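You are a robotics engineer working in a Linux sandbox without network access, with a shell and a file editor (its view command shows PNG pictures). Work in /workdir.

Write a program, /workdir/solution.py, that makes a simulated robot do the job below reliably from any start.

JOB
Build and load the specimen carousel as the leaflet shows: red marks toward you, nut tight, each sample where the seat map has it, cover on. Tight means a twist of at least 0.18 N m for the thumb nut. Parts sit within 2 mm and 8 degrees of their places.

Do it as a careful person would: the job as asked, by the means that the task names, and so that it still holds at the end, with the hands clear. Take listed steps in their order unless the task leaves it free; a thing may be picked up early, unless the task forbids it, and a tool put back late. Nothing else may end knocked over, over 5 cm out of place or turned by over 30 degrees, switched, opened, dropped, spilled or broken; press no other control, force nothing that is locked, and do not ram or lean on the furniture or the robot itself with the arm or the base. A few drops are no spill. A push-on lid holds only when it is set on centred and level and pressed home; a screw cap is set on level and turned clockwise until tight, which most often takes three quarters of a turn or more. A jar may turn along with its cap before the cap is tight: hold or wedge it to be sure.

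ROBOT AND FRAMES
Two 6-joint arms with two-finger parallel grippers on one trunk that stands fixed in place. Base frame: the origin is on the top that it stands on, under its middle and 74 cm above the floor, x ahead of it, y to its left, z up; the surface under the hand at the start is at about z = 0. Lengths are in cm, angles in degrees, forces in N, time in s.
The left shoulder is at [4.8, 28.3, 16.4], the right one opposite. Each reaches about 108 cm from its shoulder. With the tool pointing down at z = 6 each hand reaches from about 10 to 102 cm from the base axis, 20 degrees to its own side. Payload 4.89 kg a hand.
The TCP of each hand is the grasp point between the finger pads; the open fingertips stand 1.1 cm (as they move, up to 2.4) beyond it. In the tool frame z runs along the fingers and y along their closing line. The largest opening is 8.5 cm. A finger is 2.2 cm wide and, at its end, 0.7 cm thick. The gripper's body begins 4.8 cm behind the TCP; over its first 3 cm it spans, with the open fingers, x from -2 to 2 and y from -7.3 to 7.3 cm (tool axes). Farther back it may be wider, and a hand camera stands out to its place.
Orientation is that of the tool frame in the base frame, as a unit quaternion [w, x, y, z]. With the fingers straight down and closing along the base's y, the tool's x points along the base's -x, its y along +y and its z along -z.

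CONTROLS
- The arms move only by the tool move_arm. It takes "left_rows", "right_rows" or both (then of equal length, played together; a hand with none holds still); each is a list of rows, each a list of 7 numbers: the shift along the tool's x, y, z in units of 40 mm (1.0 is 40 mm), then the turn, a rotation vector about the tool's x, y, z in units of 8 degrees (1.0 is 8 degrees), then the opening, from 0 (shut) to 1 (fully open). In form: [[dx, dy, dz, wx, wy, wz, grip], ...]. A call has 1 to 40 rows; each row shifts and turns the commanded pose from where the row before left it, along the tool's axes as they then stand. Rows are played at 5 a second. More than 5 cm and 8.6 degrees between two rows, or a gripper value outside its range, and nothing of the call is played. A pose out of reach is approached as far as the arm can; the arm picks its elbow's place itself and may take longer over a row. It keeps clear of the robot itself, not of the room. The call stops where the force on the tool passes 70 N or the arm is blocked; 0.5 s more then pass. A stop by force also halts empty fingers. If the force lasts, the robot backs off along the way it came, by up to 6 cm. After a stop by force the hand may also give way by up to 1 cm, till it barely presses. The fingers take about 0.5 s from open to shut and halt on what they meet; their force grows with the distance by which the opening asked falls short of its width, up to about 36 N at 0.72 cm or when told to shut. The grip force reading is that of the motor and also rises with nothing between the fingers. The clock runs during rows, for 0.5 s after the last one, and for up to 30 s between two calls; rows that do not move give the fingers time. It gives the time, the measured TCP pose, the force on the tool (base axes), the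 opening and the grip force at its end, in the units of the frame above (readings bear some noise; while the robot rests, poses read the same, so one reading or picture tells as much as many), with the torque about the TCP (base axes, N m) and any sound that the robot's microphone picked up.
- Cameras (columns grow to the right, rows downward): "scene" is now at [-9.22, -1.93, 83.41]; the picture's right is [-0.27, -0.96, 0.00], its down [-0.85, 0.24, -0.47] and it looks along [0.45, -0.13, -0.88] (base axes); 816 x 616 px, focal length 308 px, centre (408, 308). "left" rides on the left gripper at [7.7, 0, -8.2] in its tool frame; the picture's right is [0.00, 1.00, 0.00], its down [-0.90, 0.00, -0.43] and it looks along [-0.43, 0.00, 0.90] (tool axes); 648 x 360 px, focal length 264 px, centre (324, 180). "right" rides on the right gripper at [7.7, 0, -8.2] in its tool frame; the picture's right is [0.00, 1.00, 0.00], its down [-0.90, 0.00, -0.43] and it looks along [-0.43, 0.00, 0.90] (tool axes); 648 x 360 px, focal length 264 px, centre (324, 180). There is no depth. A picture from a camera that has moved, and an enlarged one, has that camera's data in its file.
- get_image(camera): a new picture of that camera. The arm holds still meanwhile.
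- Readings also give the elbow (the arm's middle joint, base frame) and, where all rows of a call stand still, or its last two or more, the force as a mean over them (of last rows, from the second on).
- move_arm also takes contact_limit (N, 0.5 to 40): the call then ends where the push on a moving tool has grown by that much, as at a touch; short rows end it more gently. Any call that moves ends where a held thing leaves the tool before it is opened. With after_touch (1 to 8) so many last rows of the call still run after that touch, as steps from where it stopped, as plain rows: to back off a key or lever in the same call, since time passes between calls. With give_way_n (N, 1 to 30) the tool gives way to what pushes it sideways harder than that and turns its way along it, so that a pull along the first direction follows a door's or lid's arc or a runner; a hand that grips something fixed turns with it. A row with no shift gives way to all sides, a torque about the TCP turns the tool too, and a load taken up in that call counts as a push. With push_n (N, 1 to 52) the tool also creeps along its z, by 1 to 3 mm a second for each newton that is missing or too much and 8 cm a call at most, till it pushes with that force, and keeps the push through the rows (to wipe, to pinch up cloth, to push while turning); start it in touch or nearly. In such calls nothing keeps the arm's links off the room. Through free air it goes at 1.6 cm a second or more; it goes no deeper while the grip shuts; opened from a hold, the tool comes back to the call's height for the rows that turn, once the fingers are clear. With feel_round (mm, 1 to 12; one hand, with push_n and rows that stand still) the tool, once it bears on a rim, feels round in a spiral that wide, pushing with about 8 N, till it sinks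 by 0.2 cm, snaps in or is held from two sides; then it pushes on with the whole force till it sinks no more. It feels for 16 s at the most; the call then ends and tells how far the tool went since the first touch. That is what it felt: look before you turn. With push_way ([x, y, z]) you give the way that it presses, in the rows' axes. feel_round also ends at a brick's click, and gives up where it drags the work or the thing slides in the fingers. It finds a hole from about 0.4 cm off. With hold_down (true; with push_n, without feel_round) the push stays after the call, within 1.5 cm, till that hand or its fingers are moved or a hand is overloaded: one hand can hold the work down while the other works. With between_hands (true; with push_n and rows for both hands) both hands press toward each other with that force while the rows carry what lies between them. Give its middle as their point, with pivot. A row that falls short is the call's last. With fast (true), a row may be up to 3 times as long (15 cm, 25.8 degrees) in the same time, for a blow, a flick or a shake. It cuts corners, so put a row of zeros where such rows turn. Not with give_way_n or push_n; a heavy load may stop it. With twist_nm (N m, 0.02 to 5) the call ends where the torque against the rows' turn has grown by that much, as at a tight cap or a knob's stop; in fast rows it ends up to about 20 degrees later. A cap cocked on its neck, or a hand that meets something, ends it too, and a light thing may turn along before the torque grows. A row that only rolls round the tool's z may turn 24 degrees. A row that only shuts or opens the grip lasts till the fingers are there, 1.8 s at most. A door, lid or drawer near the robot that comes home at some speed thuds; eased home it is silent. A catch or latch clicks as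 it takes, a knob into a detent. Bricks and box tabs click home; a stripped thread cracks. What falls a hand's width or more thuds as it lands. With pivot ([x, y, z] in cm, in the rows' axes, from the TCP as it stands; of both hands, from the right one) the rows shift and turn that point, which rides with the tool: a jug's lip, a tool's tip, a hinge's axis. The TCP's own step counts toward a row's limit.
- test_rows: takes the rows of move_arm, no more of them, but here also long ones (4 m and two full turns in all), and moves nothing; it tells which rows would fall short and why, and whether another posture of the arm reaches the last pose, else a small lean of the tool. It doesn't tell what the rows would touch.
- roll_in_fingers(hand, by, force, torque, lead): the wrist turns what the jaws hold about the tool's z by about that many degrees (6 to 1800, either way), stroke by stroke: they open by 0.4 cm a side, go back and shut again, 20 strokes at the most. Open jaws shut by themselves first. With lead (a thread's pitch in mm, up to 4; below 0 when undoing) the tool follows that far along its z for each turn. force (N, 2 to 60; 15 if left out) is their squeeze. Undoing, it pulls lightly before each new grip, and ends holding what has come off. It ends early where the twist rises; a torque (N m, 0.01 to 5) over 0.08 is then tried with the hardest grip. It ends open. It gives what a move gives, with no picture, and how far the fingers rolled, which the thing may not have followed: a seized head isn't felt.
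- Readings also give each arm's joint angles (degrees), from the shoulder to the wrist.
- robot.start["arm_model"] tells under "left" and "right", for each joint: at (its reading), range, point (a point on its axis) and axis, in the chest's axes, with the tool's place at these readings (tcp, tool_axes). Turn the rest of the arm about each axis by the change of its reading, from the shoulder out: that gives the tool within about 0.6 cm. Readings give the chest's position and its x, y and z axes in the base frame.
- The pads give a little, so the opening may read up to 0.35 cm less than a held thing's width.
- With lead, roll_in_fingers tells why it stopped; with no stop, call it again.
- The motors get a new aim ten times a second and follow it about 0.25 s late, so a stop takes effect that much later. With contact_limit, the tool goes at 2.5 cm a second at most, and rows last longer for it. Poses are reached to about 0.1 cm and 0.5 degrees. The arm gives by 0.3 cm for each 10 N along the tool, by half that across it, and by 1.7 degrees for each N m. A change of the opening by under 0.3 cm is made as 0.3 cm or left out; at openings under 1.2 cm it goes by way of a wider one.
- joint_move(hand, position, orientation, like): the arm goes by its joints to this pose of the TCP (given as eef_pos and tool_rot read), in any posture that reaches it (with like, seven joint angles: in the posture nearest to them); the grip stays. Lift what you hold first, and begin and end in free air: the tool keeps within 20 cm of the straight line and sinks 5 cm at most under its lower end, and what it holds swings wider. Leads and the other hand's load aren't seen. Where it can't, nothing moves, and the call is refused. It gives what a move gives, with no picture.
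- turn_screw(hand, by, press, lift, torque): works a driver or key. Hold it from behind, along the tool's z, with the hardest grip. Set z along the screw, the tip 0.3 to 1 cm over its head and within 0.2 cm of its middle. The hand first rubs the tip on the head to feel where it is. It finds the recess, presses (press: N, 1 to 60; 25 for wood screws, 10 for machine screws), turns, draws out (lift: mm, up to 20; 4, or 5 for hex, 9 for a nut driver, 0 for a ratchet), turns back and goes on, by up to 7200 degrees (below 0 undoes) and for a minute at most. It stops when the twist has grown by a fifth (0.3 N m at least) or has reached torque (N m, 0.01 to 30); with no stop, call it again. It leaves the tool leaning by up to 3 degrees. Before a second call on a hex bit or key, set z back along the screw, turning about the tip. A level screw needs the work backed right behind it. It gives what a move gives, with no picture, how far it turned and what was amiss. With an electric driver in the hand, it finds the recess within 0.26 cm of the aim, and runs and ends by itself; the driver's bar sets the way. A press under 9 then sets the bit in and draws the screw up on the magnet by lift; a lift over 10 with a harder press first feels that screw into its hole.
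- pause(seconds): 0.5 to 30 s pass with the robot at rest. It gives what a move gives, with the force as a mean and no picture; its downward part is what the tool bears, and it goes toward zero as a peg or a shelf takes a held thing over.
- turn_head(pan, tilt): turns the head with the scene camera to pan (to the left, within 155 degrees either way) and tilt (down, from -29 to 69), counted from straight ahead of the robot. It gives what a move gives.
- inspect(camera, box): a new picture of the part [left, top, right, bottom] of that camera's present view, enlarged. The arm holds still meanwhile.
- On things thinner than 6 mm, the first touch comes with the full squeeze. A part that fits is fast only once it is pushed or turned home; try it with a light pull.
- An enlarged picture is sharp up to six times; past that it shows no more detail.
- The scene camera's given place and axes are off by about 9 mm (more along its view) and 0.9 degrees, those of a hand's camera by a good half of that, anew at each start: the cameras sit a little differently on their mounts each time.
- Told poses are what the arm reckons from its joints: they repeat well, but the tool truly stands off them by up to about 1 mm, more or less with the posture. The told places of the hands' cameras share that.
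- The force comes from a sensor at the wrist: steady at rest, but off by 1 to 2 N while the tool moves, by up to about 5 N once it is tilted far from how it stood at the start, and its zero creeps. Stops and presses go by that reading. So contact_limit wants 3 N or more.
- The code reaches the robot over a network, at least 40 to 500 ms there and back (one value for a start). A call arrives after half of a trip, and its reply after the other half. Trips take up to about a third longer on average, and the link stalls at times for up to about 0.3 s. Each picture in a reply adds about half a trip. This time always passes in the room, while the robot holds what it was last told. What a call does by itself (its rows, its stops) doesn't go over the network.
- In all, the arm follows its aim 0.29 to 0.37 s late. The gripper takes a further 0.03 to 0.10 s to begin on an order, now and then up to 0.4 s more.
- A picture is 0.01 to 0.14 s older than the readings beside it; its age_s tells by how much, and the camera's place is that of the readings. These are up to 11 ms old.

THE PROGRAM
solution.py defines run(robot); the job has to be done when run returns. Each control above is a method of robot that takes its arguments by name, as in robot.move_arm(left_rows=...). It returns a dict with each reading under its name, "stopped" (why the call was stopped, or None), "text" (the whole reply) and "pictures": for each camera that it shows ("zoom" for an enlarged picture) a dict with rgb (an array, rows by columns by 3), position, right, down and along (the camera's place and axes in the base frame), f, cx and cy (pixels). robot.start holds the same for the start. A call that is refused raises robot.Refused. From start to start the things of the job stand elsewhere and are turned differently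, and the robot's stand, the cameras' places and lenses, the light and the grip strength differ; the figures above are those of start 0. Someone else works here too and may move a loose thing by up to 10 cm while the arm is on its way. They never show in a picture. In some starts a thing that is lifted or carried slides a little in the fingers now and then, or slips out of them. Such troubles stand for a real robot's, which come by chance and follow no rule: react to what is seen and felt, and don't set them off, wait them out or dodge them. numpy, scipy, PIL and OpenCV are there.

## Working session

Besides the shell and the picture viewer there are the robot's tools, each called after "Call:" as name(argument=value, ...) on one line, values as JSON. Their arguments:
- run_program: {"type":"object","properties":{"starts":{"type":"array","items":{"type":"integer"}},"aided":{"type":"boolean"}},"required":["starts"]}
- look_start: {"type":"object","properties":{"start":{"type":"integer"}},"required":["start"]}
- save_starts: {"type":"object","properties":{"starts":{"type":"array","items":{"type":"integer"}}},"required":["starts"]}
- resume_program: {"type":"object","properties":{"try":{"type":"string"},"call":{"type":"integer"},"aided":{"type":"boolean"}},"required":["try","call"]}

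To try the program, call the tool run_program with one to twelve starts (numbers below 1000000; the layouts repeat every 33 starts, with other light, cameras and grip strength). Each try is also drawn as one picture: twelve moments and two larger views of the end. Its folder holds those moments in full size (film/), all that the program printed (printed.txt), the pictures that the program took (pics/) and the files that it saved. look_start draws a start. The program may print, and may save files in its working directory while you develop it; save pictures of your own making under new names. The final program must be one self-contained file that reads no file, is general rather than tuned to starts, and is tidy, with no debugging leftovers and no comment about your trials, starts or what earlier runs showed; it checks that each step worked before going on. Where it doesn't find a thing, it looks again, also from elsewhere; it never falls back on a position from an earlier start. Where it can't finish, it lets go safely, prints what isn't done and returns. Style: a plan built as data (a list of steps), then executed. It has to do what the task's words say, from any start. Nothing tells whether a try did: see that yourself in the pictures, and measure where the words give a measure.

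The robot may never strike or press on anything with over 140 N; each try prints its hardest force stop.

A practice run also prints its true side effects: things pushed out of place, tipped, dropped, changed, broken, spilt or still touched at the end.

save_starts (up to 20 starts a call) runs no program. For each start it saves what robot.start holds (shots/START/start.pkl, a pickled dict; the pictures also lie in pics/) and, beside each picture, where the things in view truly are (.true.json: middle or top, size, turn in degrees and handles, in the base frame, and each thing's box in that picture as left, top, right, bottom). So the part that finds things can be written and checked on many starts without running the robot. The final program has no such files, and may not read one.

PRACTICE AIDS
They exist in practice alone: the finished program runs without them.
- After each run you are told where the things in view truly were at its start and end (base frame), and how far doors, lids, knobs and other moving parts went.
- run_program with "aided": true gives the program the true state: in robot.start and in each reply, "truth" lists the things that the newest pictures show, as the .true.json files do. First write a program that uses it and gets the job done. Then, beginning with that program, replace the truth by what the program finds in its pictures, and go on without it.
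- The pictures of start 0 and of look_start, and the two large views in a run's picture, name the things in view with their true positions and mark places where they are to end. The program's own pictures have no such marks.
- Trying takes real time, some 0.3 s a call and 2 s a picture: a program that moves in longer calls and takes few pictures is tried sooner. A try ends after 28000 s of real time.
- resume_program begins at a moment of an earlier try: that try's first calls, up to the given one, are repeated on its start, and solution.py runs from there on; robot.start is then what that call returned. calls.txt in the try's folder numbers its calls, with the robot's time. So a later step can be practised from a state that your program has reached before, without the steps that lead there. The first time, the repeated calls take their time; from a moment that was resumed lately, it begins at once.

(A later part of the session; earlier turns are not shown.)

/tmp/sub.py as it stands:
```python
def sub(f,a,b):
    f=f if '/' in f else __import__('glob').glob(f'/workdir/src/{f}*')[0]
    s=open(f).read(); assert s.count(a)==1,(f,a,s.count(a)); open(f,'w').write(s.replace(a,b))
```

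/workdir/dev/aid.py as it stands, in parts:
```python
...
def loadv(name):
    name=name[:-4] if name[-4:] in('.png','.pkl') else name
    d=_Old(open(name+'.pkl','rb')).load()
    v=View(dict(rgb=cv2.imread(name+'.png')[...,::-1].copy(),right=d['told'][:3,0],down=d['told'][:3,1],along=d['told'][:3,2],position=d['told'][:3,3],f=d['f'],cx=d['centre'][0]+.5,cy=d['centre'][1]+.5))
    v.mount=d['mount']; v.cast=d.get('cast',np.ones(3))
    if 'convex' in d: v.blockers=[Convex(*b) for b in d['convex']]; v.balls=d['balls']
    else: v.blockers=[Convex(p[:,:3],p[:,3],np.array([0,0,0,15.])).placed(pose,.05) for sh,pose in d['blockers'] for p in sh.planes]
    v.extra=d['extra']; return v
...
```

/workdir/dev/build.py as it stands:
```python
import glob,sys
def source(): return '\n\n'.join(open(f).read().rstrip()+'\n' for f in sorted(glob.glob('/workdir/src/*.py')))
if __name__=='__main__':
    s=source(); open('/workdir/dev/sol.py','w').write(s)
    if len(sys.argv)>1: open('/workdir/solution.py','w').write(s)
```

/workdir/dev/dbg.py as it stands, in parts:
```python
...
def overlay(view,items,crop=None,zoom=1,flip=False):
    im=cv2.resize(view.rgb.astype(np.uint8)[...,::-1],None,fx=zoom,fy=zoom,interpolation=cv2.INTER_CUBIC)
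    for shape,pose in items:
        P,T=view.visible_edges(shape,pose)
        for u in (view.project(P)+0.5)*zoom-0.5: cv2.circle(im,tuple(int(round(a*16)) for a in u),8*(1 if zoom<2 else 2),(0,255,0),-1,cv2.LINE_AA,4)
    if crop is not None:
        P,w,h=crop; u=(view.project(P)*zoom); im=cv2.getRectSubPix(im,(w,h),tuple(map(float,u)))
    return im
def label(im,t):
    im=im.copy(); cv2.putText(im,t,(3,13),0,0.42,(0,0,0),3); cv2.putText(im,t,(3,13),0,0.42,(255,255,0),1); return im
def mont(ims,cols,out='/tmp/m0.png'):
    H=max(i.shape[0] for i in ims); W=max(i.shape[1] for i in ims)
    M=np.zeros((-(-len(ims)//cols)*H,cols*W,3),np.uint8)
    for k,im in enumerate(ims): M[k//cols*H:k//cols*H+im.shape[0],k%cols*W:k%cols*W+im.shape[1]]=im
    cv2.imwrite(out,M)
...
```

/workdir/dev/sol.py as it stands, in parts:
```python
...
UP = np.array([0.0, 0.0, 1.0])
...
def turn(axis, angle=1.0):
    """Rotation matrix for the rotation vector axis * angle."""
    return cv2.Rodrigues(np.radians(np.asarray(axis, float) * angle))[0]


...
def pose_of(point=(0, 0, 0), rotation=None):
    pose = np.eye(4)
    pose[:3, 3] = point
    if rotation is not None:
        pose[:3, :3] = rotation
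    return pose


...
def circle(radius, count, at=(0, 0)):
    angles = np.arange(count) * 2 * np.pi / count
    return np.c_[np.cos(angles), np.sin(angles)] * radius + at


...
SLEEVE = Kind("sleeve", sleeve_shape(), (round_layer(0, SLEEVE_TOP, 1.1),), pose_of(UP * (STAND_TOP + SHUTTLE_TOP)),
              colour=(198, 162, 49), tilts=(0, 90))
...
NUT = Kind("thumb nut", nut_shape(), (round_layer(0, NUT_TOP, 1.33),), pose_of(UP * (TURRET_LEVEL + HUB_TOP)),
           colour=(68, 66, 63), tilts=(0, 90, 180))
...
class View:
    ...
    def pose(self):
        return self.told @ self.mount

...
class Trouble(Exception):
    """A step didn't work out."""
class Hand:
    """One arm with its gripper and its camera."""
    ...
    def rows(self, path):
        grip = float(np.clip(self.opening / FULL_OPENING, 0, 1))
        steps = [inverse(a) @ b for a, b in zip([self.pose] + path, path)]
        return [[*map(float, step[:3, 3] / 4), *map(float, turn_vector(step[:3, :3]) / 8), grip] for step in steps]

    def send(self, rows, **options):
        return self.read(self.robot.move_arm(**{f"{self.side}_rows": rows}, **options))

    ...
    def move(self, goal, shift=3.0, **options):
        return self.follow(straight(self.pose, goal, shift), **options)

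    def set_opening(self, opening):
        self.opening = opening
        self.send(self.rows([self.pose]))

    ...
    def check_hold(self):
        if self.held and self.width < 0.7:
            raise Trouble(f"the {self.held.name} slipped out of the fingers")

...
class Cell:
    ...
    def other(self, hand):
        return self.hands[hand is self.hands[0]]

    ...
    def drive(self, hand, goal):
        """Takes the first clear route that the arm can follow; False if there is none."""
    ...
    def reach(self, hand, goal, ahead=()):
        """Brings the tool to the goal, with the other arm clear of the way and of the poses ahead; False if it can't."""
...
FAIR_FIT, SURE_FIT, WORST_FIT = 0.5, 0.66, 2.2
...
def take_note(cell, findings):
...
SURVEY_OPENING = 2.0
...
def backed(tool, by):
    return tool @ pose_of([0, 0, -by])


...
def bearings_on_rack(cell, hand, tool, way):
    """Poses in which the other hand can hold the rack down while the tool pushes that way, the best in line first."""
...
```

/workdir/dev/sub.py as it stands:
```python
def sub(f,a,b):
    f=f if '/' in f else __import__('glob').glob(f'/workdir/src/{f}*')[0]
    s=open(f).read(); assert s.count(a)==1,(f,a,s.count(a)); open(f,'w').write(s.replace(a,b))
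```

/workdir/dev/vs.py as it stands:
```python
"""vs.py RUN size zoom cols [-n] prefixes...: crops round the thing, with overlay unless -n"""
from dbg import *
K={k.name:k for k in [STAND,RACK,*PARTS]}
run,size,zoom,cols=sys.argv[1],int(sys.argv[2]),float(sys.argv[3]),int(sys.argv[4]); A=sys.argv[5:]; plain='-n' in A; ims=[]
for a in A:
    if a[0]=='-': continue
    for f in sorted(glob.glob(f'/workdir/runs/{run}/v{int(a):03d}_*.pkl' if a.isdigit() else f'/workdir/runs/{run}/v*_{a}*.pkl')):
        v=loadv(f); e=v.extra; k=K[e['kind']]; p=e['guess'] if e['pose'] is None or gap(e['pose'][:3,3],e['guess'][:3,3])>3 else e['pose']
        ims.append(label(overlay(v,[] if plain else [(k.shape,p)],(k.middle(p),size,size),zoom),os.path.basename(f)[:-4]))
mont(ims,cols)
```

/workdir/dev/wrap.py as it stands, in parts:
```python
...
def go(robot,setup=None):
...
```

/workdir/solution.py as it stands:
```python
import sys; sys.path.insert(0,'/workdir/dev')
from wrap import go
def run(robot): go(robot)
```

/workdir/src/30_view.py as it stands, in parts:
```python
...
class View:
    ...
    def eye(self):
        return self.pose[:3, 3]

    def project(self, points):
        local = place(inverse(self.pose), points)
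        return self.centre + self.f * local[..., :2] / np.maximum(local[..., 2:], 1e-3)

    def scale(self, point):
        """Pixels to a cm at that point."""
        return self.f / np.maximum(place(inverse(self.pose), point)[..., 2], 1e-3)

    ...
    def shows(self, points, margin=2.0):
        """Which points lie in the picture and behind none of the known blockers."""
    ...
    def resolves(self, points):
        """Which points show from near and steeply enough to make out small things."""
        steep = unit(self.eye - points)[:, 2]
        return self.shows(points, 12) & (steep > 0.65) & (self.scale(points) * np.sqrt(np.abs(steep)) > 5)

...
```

```bash
cd /workdir/dev; export OMP_NUM_THREADS=1; grep -n "def resolves" -A8 ../src/30_view.py; cat > /tmp/t5.py <<'E'
import sys; sys.path.insert(0,'/workdir/dev'); sys.argv=sys.argv[:1]
from dbg import *
P=np.array([20.4,10,2.4]); ims=[]
for f in sorted(glob.glob('/workdir/runs/054_start164/v*_w.pkl')):
    v=loadv(f); Q=P+np.c_[circle(1.2,6),np.zeros(6)]
    print(f[-10:],v.extra['t'],v.eye.round(),v.shows(Q).sum(),v.resolves(Q).sum(),v.project(P).round(),round(float(v.scale(P)),1))
E
python3 /tmp/t5.py
```

```text
64:    def resolves(self, points):
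65-        """Which points show from near and steeply enough to make out small things."""
66-        steep = unit(self.eye - points)[:, 2]
67-        return self.shows(points, 12) & (steep > 0.65) & (self.scale(points) * np.sqrt(np.abs(steep)) > 5)
68-
69-    def read(self, pixels, blur=0.7):
70-        """Colours at pixel positions, given as an array of rows by columns by 2."""
71-        level = max(0, round(2 * math.log2(blur / 0.7)))
72-        if level not in self.blurs:
v001_w.pkl 54.5 [19.  2. 33.] 6 4 [402.  22.] 10.1
v002_w.pkl 54.5 [19.  2. 33.] 6 4 [402.  22.] 10.1
v003_w.pkl 54.5 [19.  2. 33.] 6 4 [402.  22.] 10.1
v004_w.pkl 54.5 [19.  2. 33.] 6 4 [402.  22.] 10.1
v005_w.pkl 54.5 [19.  2. 33.] 6 4 [402.  22.] 10.1
v014_w.pkl 91.8 [24. 21. 33.] 0 0 [422. -38.] 10.9
v015_w.pkl 91.8 [24. 21. 33.] 0 0 [422. -38.] 10.9
v019_w.pkl 104.5 [ 30. -26.  33.] 0 0 [ 539. -818.] 21.8
v020_w.pkl 104.5 [ 30. -26.  33.] 0 0 [ 539. -818.] 21.8
v023_w.pkl 115.7 [37. -3. 33.] 0 0 [ 498. -174.] 12.9
v027_w.pkl 129.8 [ 19. -21.  28.] 6 1 [201. 188.] 7.3
v030_w.pkl 162.8 [  7. -21.  28.] 0 0 [  3664852. -10575696.] 264400.0
v031_w.pkl 173.6 [30. 41. 28.] 3 0 [645.  74.] 10.3
v032_w.pkl 187.5 [ 60. -52.  28.] 6 0 [336. 316.] 3.8
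v033_w.pkl 195.2 [44. 13. 33.] 0 0 [ 463. -301.] 14.7
v038_w.pkl 209.6 [ 57. -15.  33.] 0 0 [431. 319.] 5.9
v039_w.pkl 234.9 [-11.  27.  28.] 6 0 [ 63. 140.] 8.5
v040_w.pkl 242.6 [36. 37. 28.] 0 0 [-122.  -71.] 14.3
v047_w.pkl 263.8 [58.  1. 33.] 6 0 [ 17. 156.] 8.2
v050_w.pkl 273.3 [ 45. -38.  33.] 0 0 [  479. -3476.] 59.3
v051_w.pkl 278.6 [ 5. -4. 35.] 2 2 [352. 305.] 7.7
v052_w.pkl 283.8 [43. 32. 28.] 0 0 [-18.  43.] 11.2
v054_w.pkl 296.8 [22. 26. 28.] 0 0 [ 592. -604.] 28.6
v055_w.pkl 303.5 [ 43. -19.  33.] 0 0 [700.   1.] 10.3
v057_w.pkl 310.4 [16. -2. 33.] 6 6 [437. 101.] 9.0
```

View /tmp/m0.png

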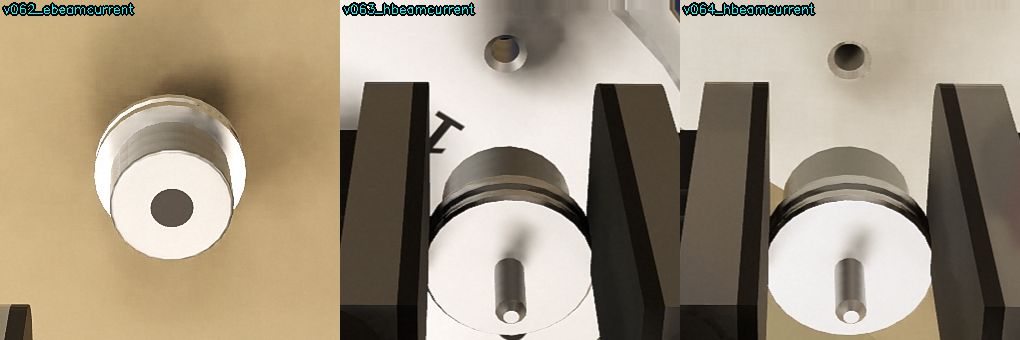

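```bash
cd /workdir/dev; export OMP_NUM_THREADS=1; python3 - <<'E'
from sub import sub
sub('30','''    def read(self, pixels, blur=0.7):''','''    def resolves_round(self, points, radius):
        return np.all([self.resolves(points + [*offset, 0]) for offset in circle(radius, 6)], 0)

    def read(self, pixels, blur=0.7):''')
sub('70','view.resolves(point + np.c_[circle(1.2, 6), np.zeros(6)]).all():','view.resolves_round(point[None], 1.2)[0]:')
sub('70','np.where(view.resolves(area), 0.08,','np.where(view.resolves_round(area + UP, 1.6), 0.08,')
sub('85','''    helper = cell.other(hand)
    helper.opening = SURVEY_OPENING
    holds = islice(bearings_on_rack(cell, hand, tool, way), 5)
    hold = next((hold for hold in holds if cell.drive(helper, backed(hold, 4))), None)
    if hold is None:
        raise Trouble("the other hand can't get at the rack")
    helper.move(hold)
''','''    helper, hover = cell.other(hand), hand.pose
    helper.opening = SURVEY_OPENING
    for hold in islice(bearings_on_rack(cell, hand, tool, way), 5):
        if cell.drive(helper, backed(hold, 4)) or cell.reach(helper, backed(hold, 4)) and cell.drive(hand, hover):
            break
    else:
        raise Trouble("the two hands can't both get at the rack")
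    helper.move(hold)
''')
E
python3 build.py; cd ../runs; grep -h -A4 "slipped out" 0[2-5]*/log.txt | grep "explore\|found\|slipped" | cut -c1-130 | sed 's/## Setback: the //; s/ out of the fingers//' | paste - - - | cut -c1-200
```

```text
[203] ## the azurite slipped; trying again	[205] explore ['azurite'] [34.1 -2.4  9.3]	[208] found [('azurite', [35.6, -0.9, 1.1], 107)]
[792] rhodonite slipped	[794] explore ['rhodonite'] [93.6 -7.3  4.7]	[797] found [('rhodonite', [93.8, -6.9, 1.0], 2)]
[291] sleeve slipped	[293] explore ['sleeve'] [ 36.2 -23.6  13.2]	[296] found [('sleeve', [27.7, -22.2, 0.6], 0)]
[911] azurite slipped	[913] explore ['azurite'] [11.1 15.2  4.6]	[917] found [('azurite', [11.0, 15.2, 1.0], 0)]
[1002] carnelian slipped	[1003] explore ['carnelian'] [ 38.  -36.6   8.1]	[1007] found [('carnelian', [33.2, -39.7, 1.1], 110)]
[1032] carnelian slipped	[1034] explore ['carnelian'] [ 34.5 -36.4   4.5]	[1060] found [('carnelian', [35.8, -33.0, 1.1], 111)]
[394] shuttle slipped	[396] explore ['shuttle'] [17.7 -3.4  9. ]	[398] found [('shuttle', [8.2, -12.2, 2.8], 0)]
[442] sleeve slipped	[443] explore ['sleeve'] [ 38.4 -19.8  12.3]	[445] found [('sleeve', [37.8, -20.6, 0.6], 0)]
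[632] sulphur slipped	[633] explore ['sulphur'] [27.6  6.  15. ]	[635] found [('sulphur', [27.0, 9.5, 1.9], 0)]
[668] sulphur slipped	[669] explore ['sulphur'] [27.   9.5 14.1]	[672] found [('sulphur', [26.6, 9.2, 1.9], 0)]
[700] sulphur slipped	[701] explore ['sulphur'] [29.2 -3.3 15.4]	[893] found [('sulphur', [47.9, -29.3, 1.0], 90)]
[160] rhodonite slipped	[161] explore ['rack', 'rhodonite'] [24.  15.1  0.9]	[164] found [('rack', [52.7, 18.8, 0.9], 0), ('rhodonite', [7.6, 16.7, 1.1], 112)]
[284] sulphur slipped	[285] explore ['sulphur'] [23.6  2.8  6.8]	[288] found [('sulphur', [26.6, 9.5, 1.9], 0)]
[698] carnelian slipped	[699] explore ['carnelian'] [18.5 15.5 21.9]	[714] found [('carnelian', [23.5, 28.9, 1.1], 109)]
[1141] cover slipped	[1142] explore ['cover'] [38.6 14.  13.1]	[1145] found [('cover', [40.0, 15.2, 2.7], 0)]
[334] sleeve slipped	[335] explore ['sleeve'] [41.9 -9.7  4.3]	[338] found [('sleeve', [41.8, -9.9, 0.6], 0)]
[813] rhodonite slipped	[814] explore ['rack', 'rhodonite'] [20.8 16.6  0.9]	[843] found [('rack', [24.5, 13.8, 0.9], 0), ('rhodonite', [22.6, 7.9, 2.7], 0)]
[879] rhodonite slipped	[880] explore ['rhodonite'] [28.6 -1.  11.7]	[1105] found [('rhodonite', [26.8, 2.4, 0.9], 39)]
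[863] cover slipped	[864] explore ['cover'] [39.2 18.3  8.2]	[868] found [('cover', [39.9, 18.7, 2.7], 0)]
[281] sleeve slipped	[282] explore ['sleeve'] [ 30.8 -30.   13.7]	[314] found [('sleeve', [28.4, -37.0, 1.1], 90)]
[759] fluorite slipped	[760] explore ['fluorite'] [31.4 -8.2 14.2]	[770] found [('fluorite', [35.9, -11.3, 1.0], 105)]
```

```bash
cd /workdir/dev; cat > stress.py <<'E'
"""practice only: opens the fingers during carries to test the recovery"""
from wrap import *
import wrap,random,os
def stress(robot,counts,chance,setup=None):
    rnd=random.Random(os.getcwd()); left=dict(counts); A=dict(armed=False)
    f_put=sol.put
    def put(cell,hand,spot):
        k=hand.held
        if spot.onto and spot.onto is not sol.RACK and (left.get(k.name,0)>0 or k.is_sample and rnd.random()<chance): left[k.name]=left.get(k.name,0)-1; A['armed']=True
        try: f_put(cell,hand,spot)
        finally: A['armed']=False
    sol.put=put
    f_follow=sol.Hand.follow
    def follow(h,path,**o):
        if A['armed'] and h.held and len(path)>3:
            A['armed']=False; i=rnd.randrange(1,min(len(path)-1,14)); rows=h.rows(path[:i+3])
            for r in rows[i:]: r[6]=min(1,(h.width+1.2)/8.5)
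            h.send(rows); h.set_opening(0); sol.print(f'Done DROP {h.held.name} row {i}/{len(path)} at {path[i][:3,3].round()}'); h.check_hold(); return False
        return f_follow(h,path,**o)
    sol.Hand.follow=follow
    go(robot,setup)
E
cat > ../solution.py <<'E'
import sys; sys.path.insert(0,'/workdir/dev')
from stress import stress
def run(robot): stress(robot,{'shuttle':2,'turret':2,'cover':2,'sleeve':1,'thumb nut':1},.25)
E
sed -n 138,200p ../src/20_shapes.py
```

```text
def round_layer(low, high, radius):
    return low, high, (0, 0), radius


def sample_kind(name, seat, sides, colour):
    spot = SEAT_CIRCLE * bearing(180 + 36 * (seat - 1)) + UP * (TURRET_LEVEL + PLATE_TOP - PIN_TOP)
    body = (round_layer(0, PIN_TOP, 0.16), round_layer(PIN_TOP, DISC_TOP, DISC_RADIUS),
            round_layer(DISC_TOP, SAMPLE_TOP, 0.8))
    return Kind(name, sample_shape(sides), body, pose_of(spot), 360 / sides if sides else 0.0, colour, (0, 41, 106, 180))


TURRET_LEVEL = STAND_TOP + SHUTTLE_TOP + SLEEVE_TOP
STAND = Kind("stand", stand_shape(), ((0, STAND_PLATE, STAND_HALF, 0), (0, STAND_TOP, (2.4, 3.0), 0),
                                      (0, DOWEL_TOP, (0.9, 2.0), 0)), np.eye(4), 360)
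RACK = Kind("rack", rack_shape(), ((0, RACK_TOP, RACK_HALF, 0),), period=180)
SHUTTLE = Kind("shuttle", shuttle_shape(), ((0, SHUTTLE_TOP, (2.3, 2.7), 0), (0, 3.8, (2.0, 0.3), 0),
                                            round_layer(0, POST_TOP, 0.4)), pose_of(UP * STAND_TOP), 360)
SLEEVE = Kind("sleeve", sleeve_shape(), (round_layer(0, SLEEVE_TOP, 1.1),), pose_of(UP * (STAND_TOP + SHUTTLE_TOP)),
              colour=(198, 162, 49), tilts=(0, 90))
TURRET = Kind("turret", turret_shape(), (round_layer(0, PLATE_TOP, 6.03), round_layer(0, HUB_TOP, 1.21)),
              pose_of(UP * TURRET_LEVEL), 360)
NUT = Kind("thumb nut", nut_shape(), (round_layer(0, NUT_TOP, 1.33),), pose_of(UP * (TURRET_LEVEL + HUB_TOP)),
           colour=(68, 66, 63), tilts=(0, 90, 180))
COVER = Kind("cover", cover_shape(), (round_layer(0, COVER_TOP, 6.0), round_layer(0, KNOB_TOP, 1.07)),
             pose_of(UP * (TURRET_LEVEL + FLANGE_TOP)))
SAMPLES = [sample_kind(name, seat, sides, colour) for seat, (name, sides, colour) in enumerate([
    ("beam current cup", None, (163, 161, 154)),
    ("garnet", 6, (183, 57, 52)),
    ("alumina", 0, (223, 221, 211)),
    ("malachite", 4, (61, 145, 71)),
    ("sulphur", 5, (212, 197, 45)),
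    ("graphite", 0, (53, 50, 47)),
    ("rhodonite", 4, (219, 144, 172)),
    ("azurite", 5, (60, 95, 189)),
    ("carnelian", 4, (220, 115, 40)),
    ("fluorite", 6, (113, 61, 157)),
], 1)]
CUP, SMALL = SAMPLES[0], [SLEEVE, NUT, *SAMPLES]
PARTS = [SHUTTLE, SLEEVE, TURRET, NUT, *SAMPLES, COVER]


@dataclass
class Fit:
    """How a part is held and how it goes on."""
    width: float     # between the fingers
    lowest: float    # the level on the part that the fingertips stay above
    level: float     # where it is pinched when it lies on its side
    onto: Kind       # the part whose picture tells where the seat is
    entry: float     # the height above the seat at which it may first touch
    engaged: float   # the height below which it has gone in
    above: float     # the height from which the hand looks at the seat
    aside: float     # how far the hand draws its load out of the way for that
    lean: float      # how far the tool may lean as it goes on


FITS = {SHUTTLE: Fit(5.4, 0.08, 0.7, STAND, 1.0, 0.6, 2.4, 5, 30),
        SLEEVE: Fit(2.2, 0, 0.6, SHUTTLE, 4.1, 3.0, 5.3, 0, 30),
        TURRET: Fit(2.42, PLATE_TOP, 1.4, SHUTTLE, 2.9, 0.85, 4.3, 7, 30),
        NUT: Fit(2.6, 0, 0.6, TURRET, 0.9, 1.1, 2.1, 0, 4),
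        COVER: Fit(2.14, COVER_TOP, 4.5, TURRET, 0.7, 0.4, 4.5, 7, 30),
        **dict.fromkeys(SAMPLES, Fit(2 * DISC_RADIUS, 0, (PIN_TOP + DISC_TOP) / 2, TURRET, PIN_TOP, 0.56, 2.3, 0, 18))}
```

Call:
run_program(starts=[38,45,48,52], aided=true)

```text
start 38: the program ran to its end; ended at 1471 s after 693 calls; force stops 0; side effects: none; picture: runs/055_start38/film.png
truly, at the start (base frame, cm): stage shuttle middle [17.5, -18.5, 2.8], turned -95.0 degrees; height sleeve middle [15.6, -8.2, 0.6], turned 101.0 degrees; stub turret middle [23.6, -34.9, 1.0], turned -113.0 degrees; beam current cup middle [40.5, 29.8, 1.0], turned 67.0 degrees; garnet sample middle [14.8, 21.6, 1.0], turned -28.0 degrees; alumina sample middle [8.3, 12.6, 1.0], turned -20.0 degrees; malachite sample middle [35.2, 17.8, 1.0], turned 31.0 degrees; sulphur sample middle [13.0, -2.1, 1.0], turned 163.0 degrees; graphite sample middle [39.1, -23.3, 1.0], turned 145.0 degrees; rhodonite sample middle [40.4, 24.3, 1.0], turned 50.0 degrees; azurite sample middle [32.0, -18.3, 1.0], turned 150.0 degrees; carnelian sample middle [43.3, 19.1, 1.0], turned -15.0 degrees; fluorite sample middle [38.9, -4.1, 1.0], turned 138.0 degrees; dust cover middle [39.5, 7.9, 2.7], turned -88.0 degrees; thumb nut middle [37.6, -18.2, 0.6], turned -23.0 degrees; leaflet middle [57.4, -19.5, 13.3], turned -90.0 degrees
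truly, at the end (base frame, cm): stage shuttle middle [25.5, -9.5, 6.3], turned -90.0 degrees; stub turret middle [25.5, -9.5, 7.1], turned -90.0 degrees; beam current cup middle [21.3, -9.5, 7.2], turned 52.0 degrees; garnet sample middle [22.1, -12.0, 7.2], turned 29.0 degrees; alumina sample middle [24.2, -13.6, 7.2], turned -5.0 degrees; malachite sample middle [26.9, -13.6, 7.2], turned -2.0 degrees; sulphur sample middle [29.0, -12.0, 7.2], turned 127.0 degrees; graphite sample middle [29.8, -9.5, 7.2], turned -155.0 degrees; rhodonite sample middle [29.0, -7.0, 7.2], turned 1.0 degrees; azurite sample middle [31.4, -12.4, 0.9], turned 111.0 degrees; carnelian sample middle [43.3, 19.1, 1.0], turned -15.0 degrees; fluorite sample middle [38.9, -4.1, 1.0], turned 138.0 degrees; dust cover middle [39.5, 7.9, 2.7], turned -88.0 degrees; thumb nut middle [25.5, -9.5, 8.7], turned -32.0 degrees; leaflet middle [57.4, -19.5, 13.3], turned -90.0 degrees; stub storage block middle [26.5, 12.0, 0.8], turned -90.0 degrees
[166] the shuttle slipped out of the fingers
[191] the shuttle slipped out of the fingers
[233] the sleeve isn't where it was
[461] not to be found: sleeve
[510] the sleeve slipped out of the fingers
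[564] the turret slipped out of the fingers
[586] the turret slipped out of the fingers
[640] the thumb nut slipped out of the fingers
[929] the garnet slipped out of the fingers
[1021] the garnet slipped out of the fingers
[1274] the azurite slipped out of the fingers
[1340] the azurite slipped out of the fingers
[1411] the azurite slipped out of the fingers
[1423] no way to grip the azurite
[1428] no way to grip the azurite
[1434] no way to grip the azurite
[1439] no way to grip the azurite
[1444] no way to grip the azurite
[1449] no way to grip the azurite
[1455] no way to grip the azurite
[1461] no way to grip the azurite
[1466] no way to grip the azurite
[1471] Not done: put the azurite in seat 8; put the carnelian in seat 9; put the fluorite in seat
END cpu 348 t 1471

start 45: the program ran to its end; ended at 1874 s after 936 calls; force stops 0; side effects: none; picture: runs/055_start45/film.png
truly, at the start (base frame, cm): stage shuttle middle [23.3, -26.0, 2.8], turned 22.0 degrees; height sleeve middle [17.5, -15.8, 0.6], turned -61.0 degrees; stub turret middle [32.8, -44.6, 1.0], turned -30.0 degrees; beam current cup middle [39.4, -3.4, 1.0], turned -172.0 degrees; garnet sample middle [25.2, -4.6, 2.0], turned 15.0 degrees; alumina sample middle [39.9, -19.3, 1.0], turned -96.0 degrees; malachite sample middle [16.4, -8.3, 1.0], turned -108.0 degrees; sulphur sample middle [41.1, 18.8, 1.0], turned 19.0 degrees; graphite sample middle [17.0, 1.4, 1.0], turned -18.0 degrees; rhodonite sample middle [32.5, -19.1, 1.0], turned 15.0 degrees; azurite sample middle [44.4, -22.3, 1.0], turned 112.0 degrees; carnelian sample middle [32.4, 31.6, 1.0], turned 47.0 degrees; fluorite sample middle [36.1, 22.5, 1.0], turned 142.0 degrees; dust cover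 middle [40.0, 7.5, 2.7], turned -90.0 degrees; thumb nut middle [36.2, -9.3, 0.6], turned 19.0 degrees; seat map middle [55.9, 21.0, 12.8], turned -90.0 degrees
truly, at the end (base frame, cm): stage shuttle middle [25.5, -9.5, 6.3], turned -91.0 degrees; stub turret middle [25.5, -9.5, 7.1], turned -90.0 degrees; beam current cup middle [21.3, -9.5, 7.2], turned 173.0 degrees; garnet sample middle [22.0, -12.0, 7.2], turned 89.0 degrees; alumina sample middle [24.2, -13.6, 7.2], turned -65.0 degrees; malachite sample middle [26.9, -13.6, 7.2], turned 179.0 degrees; sulphur sample middle [29.0, -12.0, 7.2], turned -87.0 degrees; graphite sample middle [29.8, -9.6, 7.2], turned 55.0 degrees; rhodonite sample middle [29.0, -7.0, 7.2], turned 0.0 degrees; azurite sample middle [26.9, -5.4, 7.2], turned 53.0 degrees; carnelian sample middle [24.2, -5.4, 7.2], turned 89.0 degrees; fluorite sample middle [22.1, -7.0, 7.2], turned 90.0 degrees; dust cover middle [25.6, -9.5, 9.0], turned -93.0 degrees; thumb nut middle [25.5, -9.5, 8.7], turned 8.0 degrees; stub storage block middle [26.4, 12.2, 0.8], turned -91.0 degrees; leaflet middle [57.4, -19.5, 13.3], turned -90.0 degrees
[232] the shuttle isn't where it was
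[262] the shuttle slipped out of the fingers
[295] the shuttle slipped out of the fingers
[353] the sleeve slipped out of the fingers
[471] no clear way for the left arm
[573] the turret slipped out of the fingers
[596] the turret slipped out of the fingers
[653] the thumb nut slipped out of the fingers
[990] the sulphur slipped out of the fingers
[1110] the sulphur slipped out of the fingers
[1246] the graphite slipped out of the fingers
[1371] the carnelian slipped out of the fingers
[1491] the carnelian slipped out of the fingers
[1603] the fluorite slipped out of the fingers
[1812] the cover slipped out of the fingers
[1833] the cover slipped out of the fingers
END cpu 368 t 1874

start 48: the program ran to its end; ended at 3902 s after 1960 calls; force stops 0; side effects: none; picture: runs/055_start48/film.png
truly, at the start (base frame, cm): stage shuttle middle [32.1, -8.3, 2.8], turned 40.0 degrees; height sleeve middle [21.1, -10.3, 0.6], turned -105.0 degrees; stub turret middle [16.8, -24.5, 1.0], turned -95.0 degrees; beam current cup middle [44.1, 9.9, 1.0], turned 134.0 degrees; garnet sample middle [37.2, 37.4, 1.0], turned -118.0 degrees; alumina sample middle [14.3, 3.1, 1.0], turned -23.0 degrees; malachite sample middle [13.7, 7.3, 1.0], turned -107.0 degrees; sulphur sample middle [38.3, 32.4, 1.0], turned -22.0 degrees; graphite sample middle [17.5, -14.9, 1.0], turned -19.0 degrees; rhodonite sample middle [16.7, 18.1, 1.0], turned 35.0 degrees; azurite sample middle [34.6, 2.0, 1.0], turned -32.0 degrees; carnelian sample middle [35.1, 9.5, 1.0], turned -132.0 degrees; fluorite sample middle [23.4, -4.8, 1.0], turned -111.0 degrees; dust cover middle [40.0, 22.5, 2.7], turned -90.0 degrees; thumb nut middle [30.4, -15.2, 0.6], turned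 29.0 degrees; seat map middle [57.7, 34.5, 12.8], turned -90.0 degrees
truly, at the end (base frame, cm): stage shuttle middle [25.5, 5.5, 6.3], turned -89.0 degrees; stub turret middle [25.5, 5.5, 7.1], turned -89.0 degrees; beam current cup middle [21.2, 5.5, 7.2], turned 118.0 degrees; garnet sample middle [22.1, 3.0, 7.2], turned 148.0 degrees; alumina sample middle [24.2, 1.4, 7.2], turned 122.0 degrees; malachite sample middle [26.9, 1.4, 7.2], turned -1.0 degrees; sulphur sample middle [29.0, 3.0, 7.2], turned -89.0 degrees; graphite sample middle [29.8, 5.6, 7.2], turned -137.0 degrees; rhodonite sample middle [28.9, 8.1, 7.2], turned 1.0 degrees; azurite sample middle [26.8, 9.6, 7.2], turned -86.0 degrees; carnelian sample middle [24.1, 9.6, 7.2], turned -1.0 degrees; fluorite sample middle [21.9, 8.0, 7.2], turned -28.0 degrees; dust cover middle [34.3, 18.2, 3.6], turned -82.0 degrees; thumb nut middle [25.5, 5.5, 8.7], turned -123.0 degrees; seat map middle [57.7, 34.5, 12.8], turned -90.0 degrees; leaflet middle [57.7, -3.2, 13.3], turned -90.0 degrees
[167] the shuttle slipped out of the fingers
[189] the shuttle slipped out of the fingers
[241] the sleeve slipped out of the fingers
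[365] the turret slipped out of the fingers
[386] the turret slipped out of the fingers
[436] the thumb nut slipped out of the fingers
[600] the thumb nut can't be brought to its place
[852] the thumb nut can't be brought to its place
[1094] the garnet slipped out of the fingers
[1214] the garnet slipped out of the fingers
[1356] the alumina slipped out of the fingers
[1456] the alumina slipped out of the fingers
[1554] the alumina doesn't sit right
[1609] the malachite slipped out of the fingers
[1760] not to be found: malachite
[2149] the fluorite slipped out of the fingers
[2238] the cover slipped out of the fingers
[2386] not to be found: cover
[2521] not to be found: cover
[2676] not to be found: cover
[2815] not to be found: cover
[2947] not to be found: cover
[3091] not to be found: cover
[3274] not to be found: cover
[3422] not to be found: cover
[3590] not to be found: cover
[3744] not to be found: cover
[3898] not to be found: cover
[3902] Not done: put the cover on; take the hands clear
END cpu 747 t 3902

start 52: the program ran to its end; ended at 1275 s after 773 calls; force stops 0; side effects: none; picture: runs/055_start52/film.png
truly, at the start (base frame, cm): stage shuttle middle [12.2, -12.6, 2.8], turned -151.0 degrees; height sleeve middle [15.5, -0.7, 0.6], turned 107.0 degrees; stub turret middle [24.2, -30.7, 1.0], turned 67.0 degrees; garnet sample middle [29.2, -16.9, 1.0], turned 165.0 degrees; alumina sample middle [35.6, -14.5, 1.0], turned -39.0 degrees; malachite sample middle [15.5, 28.1, 1.0], turned 13.0 degrees; sulphur sample middle [32.1, 0.3, 1.0], turned -10.0 degrees; graphite sample middle [40.5, -8.3, 1.0], turned 156.0 degrees; rhodonite sample middle [18.3, 16.9, 1.0], turned -70.0 degrees; azurite sample middle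 [15.9, 9.5, 1.0], turned 14.0 degrees; carnelian sample middle [36.6, -3.3, 1.0], turned 169.0 degrees; fluorite sample middle [50.5, 6.8, 1.0], turned -20.0 degrees; dust cover middle [40.2, 19.9, 2.7], turned 0.0 degrees; thumb nut middle [38.0, -34.0, 0.6], turned -4.0 degrees; seat map middle [57.6, 22.5, 12.8], turned -83.0 degrees; stub storage block middle [26.5, 17.0, 0.8], turned -90.0 degrees
truly, at the end (base frame, cm): stage shuttle middle [25.7, -14.4, 3.2], turned -66.0 degrees; height sleeve middle [15.5, -0.7, 0.6], turned 107.0 degrees; stub turret middle [24.2, -30.7, 1.0], turned 67.0 degrees; beam current cup middle [19.5, 32.2, 1.0], turned 104.0 degrees; garnet sample middle [29.2, -16.9, 1.0], turned 165.0 degrees; alumina sample middle [35.6, -14.5, 1.0], turned -39.0 degrees; malachite sample middle [15.5, 28.1, 1.0], turned 13.0 degrees; sulphur sample middle [24.1, 7.9, 1.9], turned -18.0 degrees; graphite sample middle [40.5, -8.3, 1.0], turned 156.0 degrees; rhodonite sample middle [18.3, 16.9, 1.0], turned -70.0 degrees; azurite sample middle [15.9, 9.5, 1.0], turned 14.0 degrees; carnelian sample middle [36.6, -3.3, 1.0], turned 169.0 degrees; fluorite sample middle [50.5, 6.8, 1.0], turned -20.0 degrees; dust cover middle [40.2, 19.9, 2.7], turned 0.0 degrees; thumb nut middle [38.0, -34.0, 0.6], turned -4.0 degrees; stub storage block middle [26.5, 16.9, 0.8], turned -90.0 degrees
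[164] the shuttle slipped out of the fingers
[203] the shuttle isn't where it was
[349] not to be found: shuttle
[427] the shuttle isn't where it was
[501] the shuttle isn't where it was
[645] not to be found: shuttle
[696] no way to grip the shuttle
[707] the shuttle isn't where it was
[842] not to be found: shuttle
[947] the shuttle isn't where it was
[1142] the shuttle isn't where it was
[1272] no way to grip the shuttle
[1275] Not done: put the shuttle on the dowels; put the sleeve on the post; put the turret on the
END cpu 373 t 1275
```

```bash
cd /workdir
cd runs; grep -n "" 055_start48/log.txt | awk -F'[][]' '$2>=430 && $2<=900' | grep -v "lower" | cut -d: -f2- | cut -c1-140 | head -60; ls 055_start48/film 055_start52/film | head -20
```

```text
[436] ## Done DROP thumb nut row 4/9 at [30. -9. 13.]
[436] ## Setback: the thumb nut slipped out of the fingers
[437] explore ['thumb nut'] [27.9 -0.5 13.3]
[440] found [('thumb nut', [32.8, -21.4, 0.6], 180)]
[440] MOVE thumb nut left [ 32.8 -21.4   0.6] tilt 180 pitch 139 cost 0.6 -> [ 32. -22.   1.]
[453] examine v062_ethumbnut d [-0.06  0.15 -0.  ] r [-0. -0.  0.] ag 0.85 tilt 180 thum:0.5 grap:5.7
[472] MOVE thumb nut left [ 32.5 -22.1   1.4] tilt 100 pitch 90 cost 5.0 -> [ 32. -22.   1.]
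[477] examine v063_ethumbnut d [-0.27 -0.39 -0.18] r [ 1.6 10.6  0. ] ag 0.74 tilt 90 thum:0.2 grap:4.0
[495] MOVE thumb nut left [ 32.5 -22.    1.3] tilt 100 pitch 90 cost 5.0 -> [ 32. -22.   1.]
[498] examine v064_ethumbnut d [ 1.09 -0.17 -0.04] r [122.7 -56.1   0. ] ag 0.76 tilt 90 thum:1.2 slee:5.1
[498] MOVE thumb nut left [ 32.5 -22.    1.3] tilt 90 pitch 57 cost 0.0 -> [ 33. -22.   0.]
[510] examine v065_ethumbnut d [-1.04  0.63 -0.01] r [-169.9   58.5   -0. ] ag 0.83 tilt 90 thum:0.2 slee:5.9
[510] MOVE thumb nut left [ 32.5 -22.    1.3] tilt 90 pitch 57 cost 0.0 -> [ 32. -22.   0.]
[520] examine v066_ethumbnut d [ 1.1 -0.6  0. ] r [-136.7 -116.5   -0. ] ag 0.81 tilt 90 thum:0.8 slee:5.6
[520] MOVE thumb nut left [ 32.6 -22.    1.3] tilt 90 pitch 57 cost 0.0 -> [ 33. -22.   0.]
[530] examine v067_ethumbnut d [-1.09  0.61 -0.  ] r [104.2 146.5   0. ] ag 0.84 tilt 90 thum:0.3 slee:5.9
[530] MOVE thumb nut left [ 32.5 -22.    1.3] tilt 90 pitch 57 cost 0.0 -> [ 32. -22.   0.]
[539] examine v068_ethumbnut d [ 1.05 -0.6  -0.  ] r [ -62.5 -168.5   -0. ] ag 0.81 tilt 90 thum:0.8 slee:5.7
[539] MOVE thumb nut left [ 32.5 -22.    1.3] tilt 90 pitch 57 cost 0.0 -> [ 33. -22.   0.]
[549] examine v069_ethumbnut d [-1.04  0.61  0.  ] r [150.2  98.5  -0. ] ag 0.84 tilt 90 thum:0.5 slee:5.9
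[549] MOVE thumb nut left [ 32.5 -22.    1.3] tilt 90 pitch 57 cost 0.1 -> [ 33. -22.   0.]
[560] examine v070_ethumbnut d [ 1.11 -0.59  0.  ] r [-108.4 -143.3    0. ] ag 0.83 tilt 90 thum:0.9 slee:6.3
[560] MOVE thumb nut left [ 32.6 -22.    1.3] tilt 90 pitch 57 cost 0.1 -> [ 33. -22.   0.]
[570] examine v071_ethumbnut d [-1.1  0.6 -0. ] r [ 56.6 170.6  -0. ] ag 0.84 tilt 90 thum:0.2 slee:6.0
[570] MOVE thumb nut left [ 32.5 -22.    1.3] tilt 90 pitch 57 cost 0.1 -> [ 32. -22.   0.]
[580] examine v072_ethumbnut d [ 1.08 -0.61 -0.  ] r [-133.8 -120.    -0. ] ag 0.80 tilt 90 thum:0.8 slee:5.8
[580] MOVE thumb nut left [ 32.6 -22.    1.3] tilt 90 pitch 57 cost 0.1 -> [ 33. -22.   0.]
[590] examine v073_ethumbnut d [-1.08  0.64 -0.  ] r [ 60.3 169.3  -0. ] ag 0.84 tilt 90 thum:0.3 grap:5.9
[590] MOVE thumb nut left [ 32.5 -22.    1.3] tilt 90 pitch 57 cost 0.1 -> [ 32. -22.   0.]
[600] examine v074_ethumbnut d [ 1.07 -0.63  0.  ] r [ -78.2 -161.8    0. ] ag 0.79 tilt 90 thum:0.9 grap:5.3
[600] ## Setback: the thumb nut can't be brought to its place
[600] MOVE thumb nut left [ 32.6 -22.    1.3] tilt 90 pitch 57 cost 0.1 -> [ 33. -22.   0.]
[606] examine v075_ethumbnut d [-0.03  0.01  0.  ] r [-0.3 -0.1 -0. ] ag 0.73 tilt 90 thum:1.4 slee:4.9
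[632] MOVE thumb nut left [ 32.6 -22.1   1. ] tilt 15 pitch 0 cost 0.0 -> turret
[636] examine v076_ethumbnut d [ 0.12 -0.03  0.78] r [ -60.8 -153.3    0. ] ag 0.77 tilt 180 thum:0.6 grap:4.9
[636] MOVE thumb nut left [ 32.8 -22.    0.6] tilt 180 pitch 139 cost 0.6 -> [ 32. -22.   2.]
[640] examine v077_ethumbnut d [-0.   -0.01  0.  ] r [ 0. -0.  0.] ag 0.79 tilt 180 thum:0.6 grap:5.5
[667] MOVE thumb nut left [ 32.5 -22.    1.3] tilt 100 pitch 59 cost 0.4 -> [ 33. -22.   0.]
[672] examine v078_ethumbnut d [ 0.99 -0.06 -0.09] r [-118.9 -121.5    0. ] ag 0.72 tilt 90 thum:1.4 slee:4.9
[672] MOVE thumb nut left [ 32.3 -22.1   1.3] tilt 90 pitch 49 cost 0.3 -> [ 33. -22.   0.]
[676] examine v079_ethumbnut d [ 0.   -0.01  0.  ] r [-0.  -0.2  0. ] ag 0.71 tilt 90 thum:1.5 slee:4.9
[701] MOVE thumb nut left [ 32.5 -22.1   0.9] tilt 15 pitch 0 cost 0.0 -> turret
[705] examine v080_ethumbnut d [-0.25 -0.2   0.93] r [  -1.4 -165.     0. ] ag 0.75 tilt 180 thum:0.6 grap:4.7
[705] MOVE thumb nut left [ 32.4 -22.2   0.6] tilt 180 pitch 139 cost 0.6 -> [ 33. -22.   2.]
[710] examine v081_ethumbnut d [-0.01 -0.   -0.  ] r [ 0.  0. -0.] ag 0.76 tilt 180 thum:0.5 grap:4.6
[732] MOVE thumb nut left [ 32.5 -22.1   1.3] tilt 100 pitch 90 cost 5.0 -> [ 33. -22.   2.]
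[736] examine v082_ethumbnut d [ 0.2   0.08 -0.1 ] r [  0.9 -10.3   0. ] ag 0.77 tilt 90 thum:0.5 grap:4.8
[754] MOVE thumb nut left [ 32.5 -22.    1.4] tilt 100 pitch 59 cost 0.3 -> [ 33. -22.   0.]
[757] examine v083_ethumbnut d [-0.82 -0.55 -0.17] r [-10.4 169.8   0. ] ag 0.74 tilt 90 thum:1.0 grap:4.7
[757] MOVE thumb nut left [ 32.7 -22.1   1.3] tilt 90 pitch 57 cost 0.0 -> [ 32. -22.   0.]
[762] examine v084_ethumbnut d [0.02 0.01 0.  ] r [-0.1  0.  -0. ] ag 0.74 tilt 90 thum:1.1 slee:4.9
[788] MOVE thumb nut left [ 32.4 -22.1   0.9] tilt 15 pitch 0 cost 0.0 -> turret
[791] examine v085_ethumbnut d [ 0.27 -0.01  0.9 ] r [-52.3 156.4  -0. ] ag 0.85 tilt 180 thum:0.3 grap:6.4
[791] MOVE thumb nut left [ 32.6 -22.1   0.6] tilt 180 pitch 139 cost 0.6 -> [ 33. -22.   2.]
[796] examine v086_ethumbnut d [0.03 0.03 0.  ] r [-0.  0.  0.] ag 0.86 tilt 180 thum:0.2 grap:6.1
[821] MOVE thumb nut left [ 32.5 -22.1   1.3] tilt 100 pitch 59 cost 0.3 -> [ 33. -22.   0.]
[826] examine v087_ethumbnut d [ 0.24  0.01 -0.11] r [-1.  -9.9 -0. ] ag 0.77 tilt 90 thum:0.6 grap:4.8
[848] MOVE thumb nut left [ 32.5 -22.1   0.9] tilt 15 pitch 0 cost 0.0 -> turret
[852] examine v088_ethumbnut d [-0.28 -0.22 -0.28] r [ -1.2 -14.8   0. ] ag 0.76 tilt 0 thum:0.7 grap:5.0
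[852] ## Setback: the thumb nut can't be brought to its place
055_start48/film:
00_0s.png
01_82s.png
02_193s.png
03_389s.png
04_740s.png
05_1034s.png
06_1271s.png
07_1739s.png
08_2382s.png
09_2931s.png
10_3432s.png
11_3902s.png

055_start52/film:
00_0s.png
01_47s.png
02_86s.png
03_136s.png
04_196s.png
```

```bash
cd /workdir/dev; export OMP_NUM_THREADS=1; grep -n "def nut_shape" -A10 ../src/20_shapes.py; grep -n "def sleeve_shape" -A5 ../src/20_shapes.py; python3 vs.py 055_start48 300 1.0 4 -n 62 63 65 66 76 78 88 84; cp /tmp/m0.png /tmp/m1.png; python3 vs.py 055_start48 300 1.0 4 62 63 65 66; python3 -c "
import cv2,numpy as np
cv2.imwrite('/tmp/m0.png',np.vstack([cv2.imread('/tmp/m1.png'),cv2.imread('/tmp/m0.png')]))"
```

```text
65:def nut_shape():
66-    """Its hole has the wider chamfer underneath."""
67-    shape = Shape(0.08).barrel(1.33, 0.1, NUT_TOP - 0.1)
68-    return shape.ring(1.22, NUT_TOP).ring(0.463, NUT_TOP).ring(1.22, 0).ring(0.535, 0)
69-
70-
71-def cover_shape():
72-    shape = Shape(0.15).barrel(1.08, COVER_TOP, KNOB_TOP - 0.15, top=False).ring(0.95, KNOB_TOP)
73-    return shape.ring(6.0, COVER_TOP).ring(5.66, COVER_TOP - 0.23).ring(6.0, 0).ring(5.66, 0)
74-
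75-
60:def sleeve_shape():
61-    shape = Shape(0.08).barrel(1.1, 0.02, SLEEVE_TOP - 0.04)
62-    return shape.ring(1.07, SLEEVE_TOP).ring(0.515, SLEEVE_TOP).ring(0.515, 0)
63-
64-
65-def nut_shape():
```

View /tmp/m0.png

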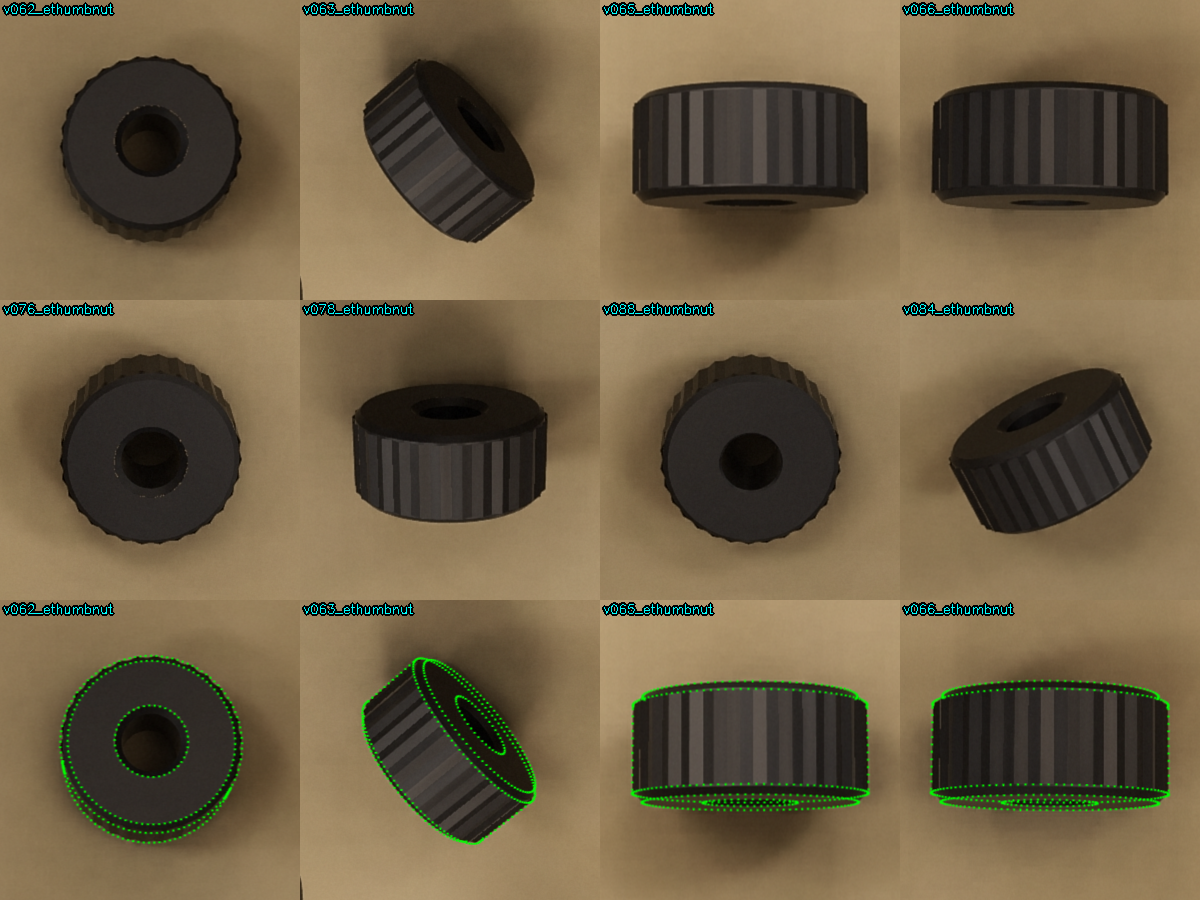

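```bash
cd /workdir/dev; export OMP_NUM_THREADS=1; python3 - <<'E'
from sub import sub
sub('85','''        take_note(cell, [finding] * (finding.clarity > FAIR_FIT))
        return
''','''        take_note(cell, [finding] * (finding.clarity > FAIR_FIT))
        if kind in (SLEEVE, NUT) and kind in cell.where:
            cell.where[kind] = facing_like(kind, cell.where[kind], before)
        return
''')
sub('85','''def examine(cell''','''def facing_like(kind, pose, like):
    """The two faces of a ring that lies on its side can't be told apart, so it is taken to face as it did."""
    turned_over = abs(pose[2, 2]) < 0.5 and pose[:3, 2] @ like[:3, 2] < -0.5
    return pose @ pose_of(UP * kind.height, turn([1, 0, 0], 180)) if turned_over else pose


def examine(cell''')
E
python3 build.py; cat > /tmp/t6.py <<'E'
import sys; sys.path.insert(0,'/workdir/dev'); sys.argv=sys.argv[:1]
from dbg import *
ims=[]
for run,P,t0,n,r in (('055_start48',[34.3,18.2,3.6],2238,3,11),('055_start52',[25.7,-14.4,3.2],164,3,7),('055_start38',[31.4,-12.4,.9],1411,3,7)):
    P=np.array(P); c=[]
    for f in sorted(glob.glob(f'/workdir/runs/{run}/v*.pkl')):
        v=loadv(f)
        if v.extra['t']>t0 and v.shows(P+np.c_[circle(r*.5,6),np.zeros(6)]).all(): c.append((float(v.scale(P)),f,v))
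        if len(c)>14: break
    for s,f,v in sorted(c,key=lambda e:-e[0])[:n]:
        px=int(2*r*s); ims.append(label(cv2.resize(overlay(v,[],(P,px,px),1),(330,330)),os.path.basename(f)[:-4]))
mont(ims,3)
E
python3 /tmp/t6.py
```

```text
(no output)
```

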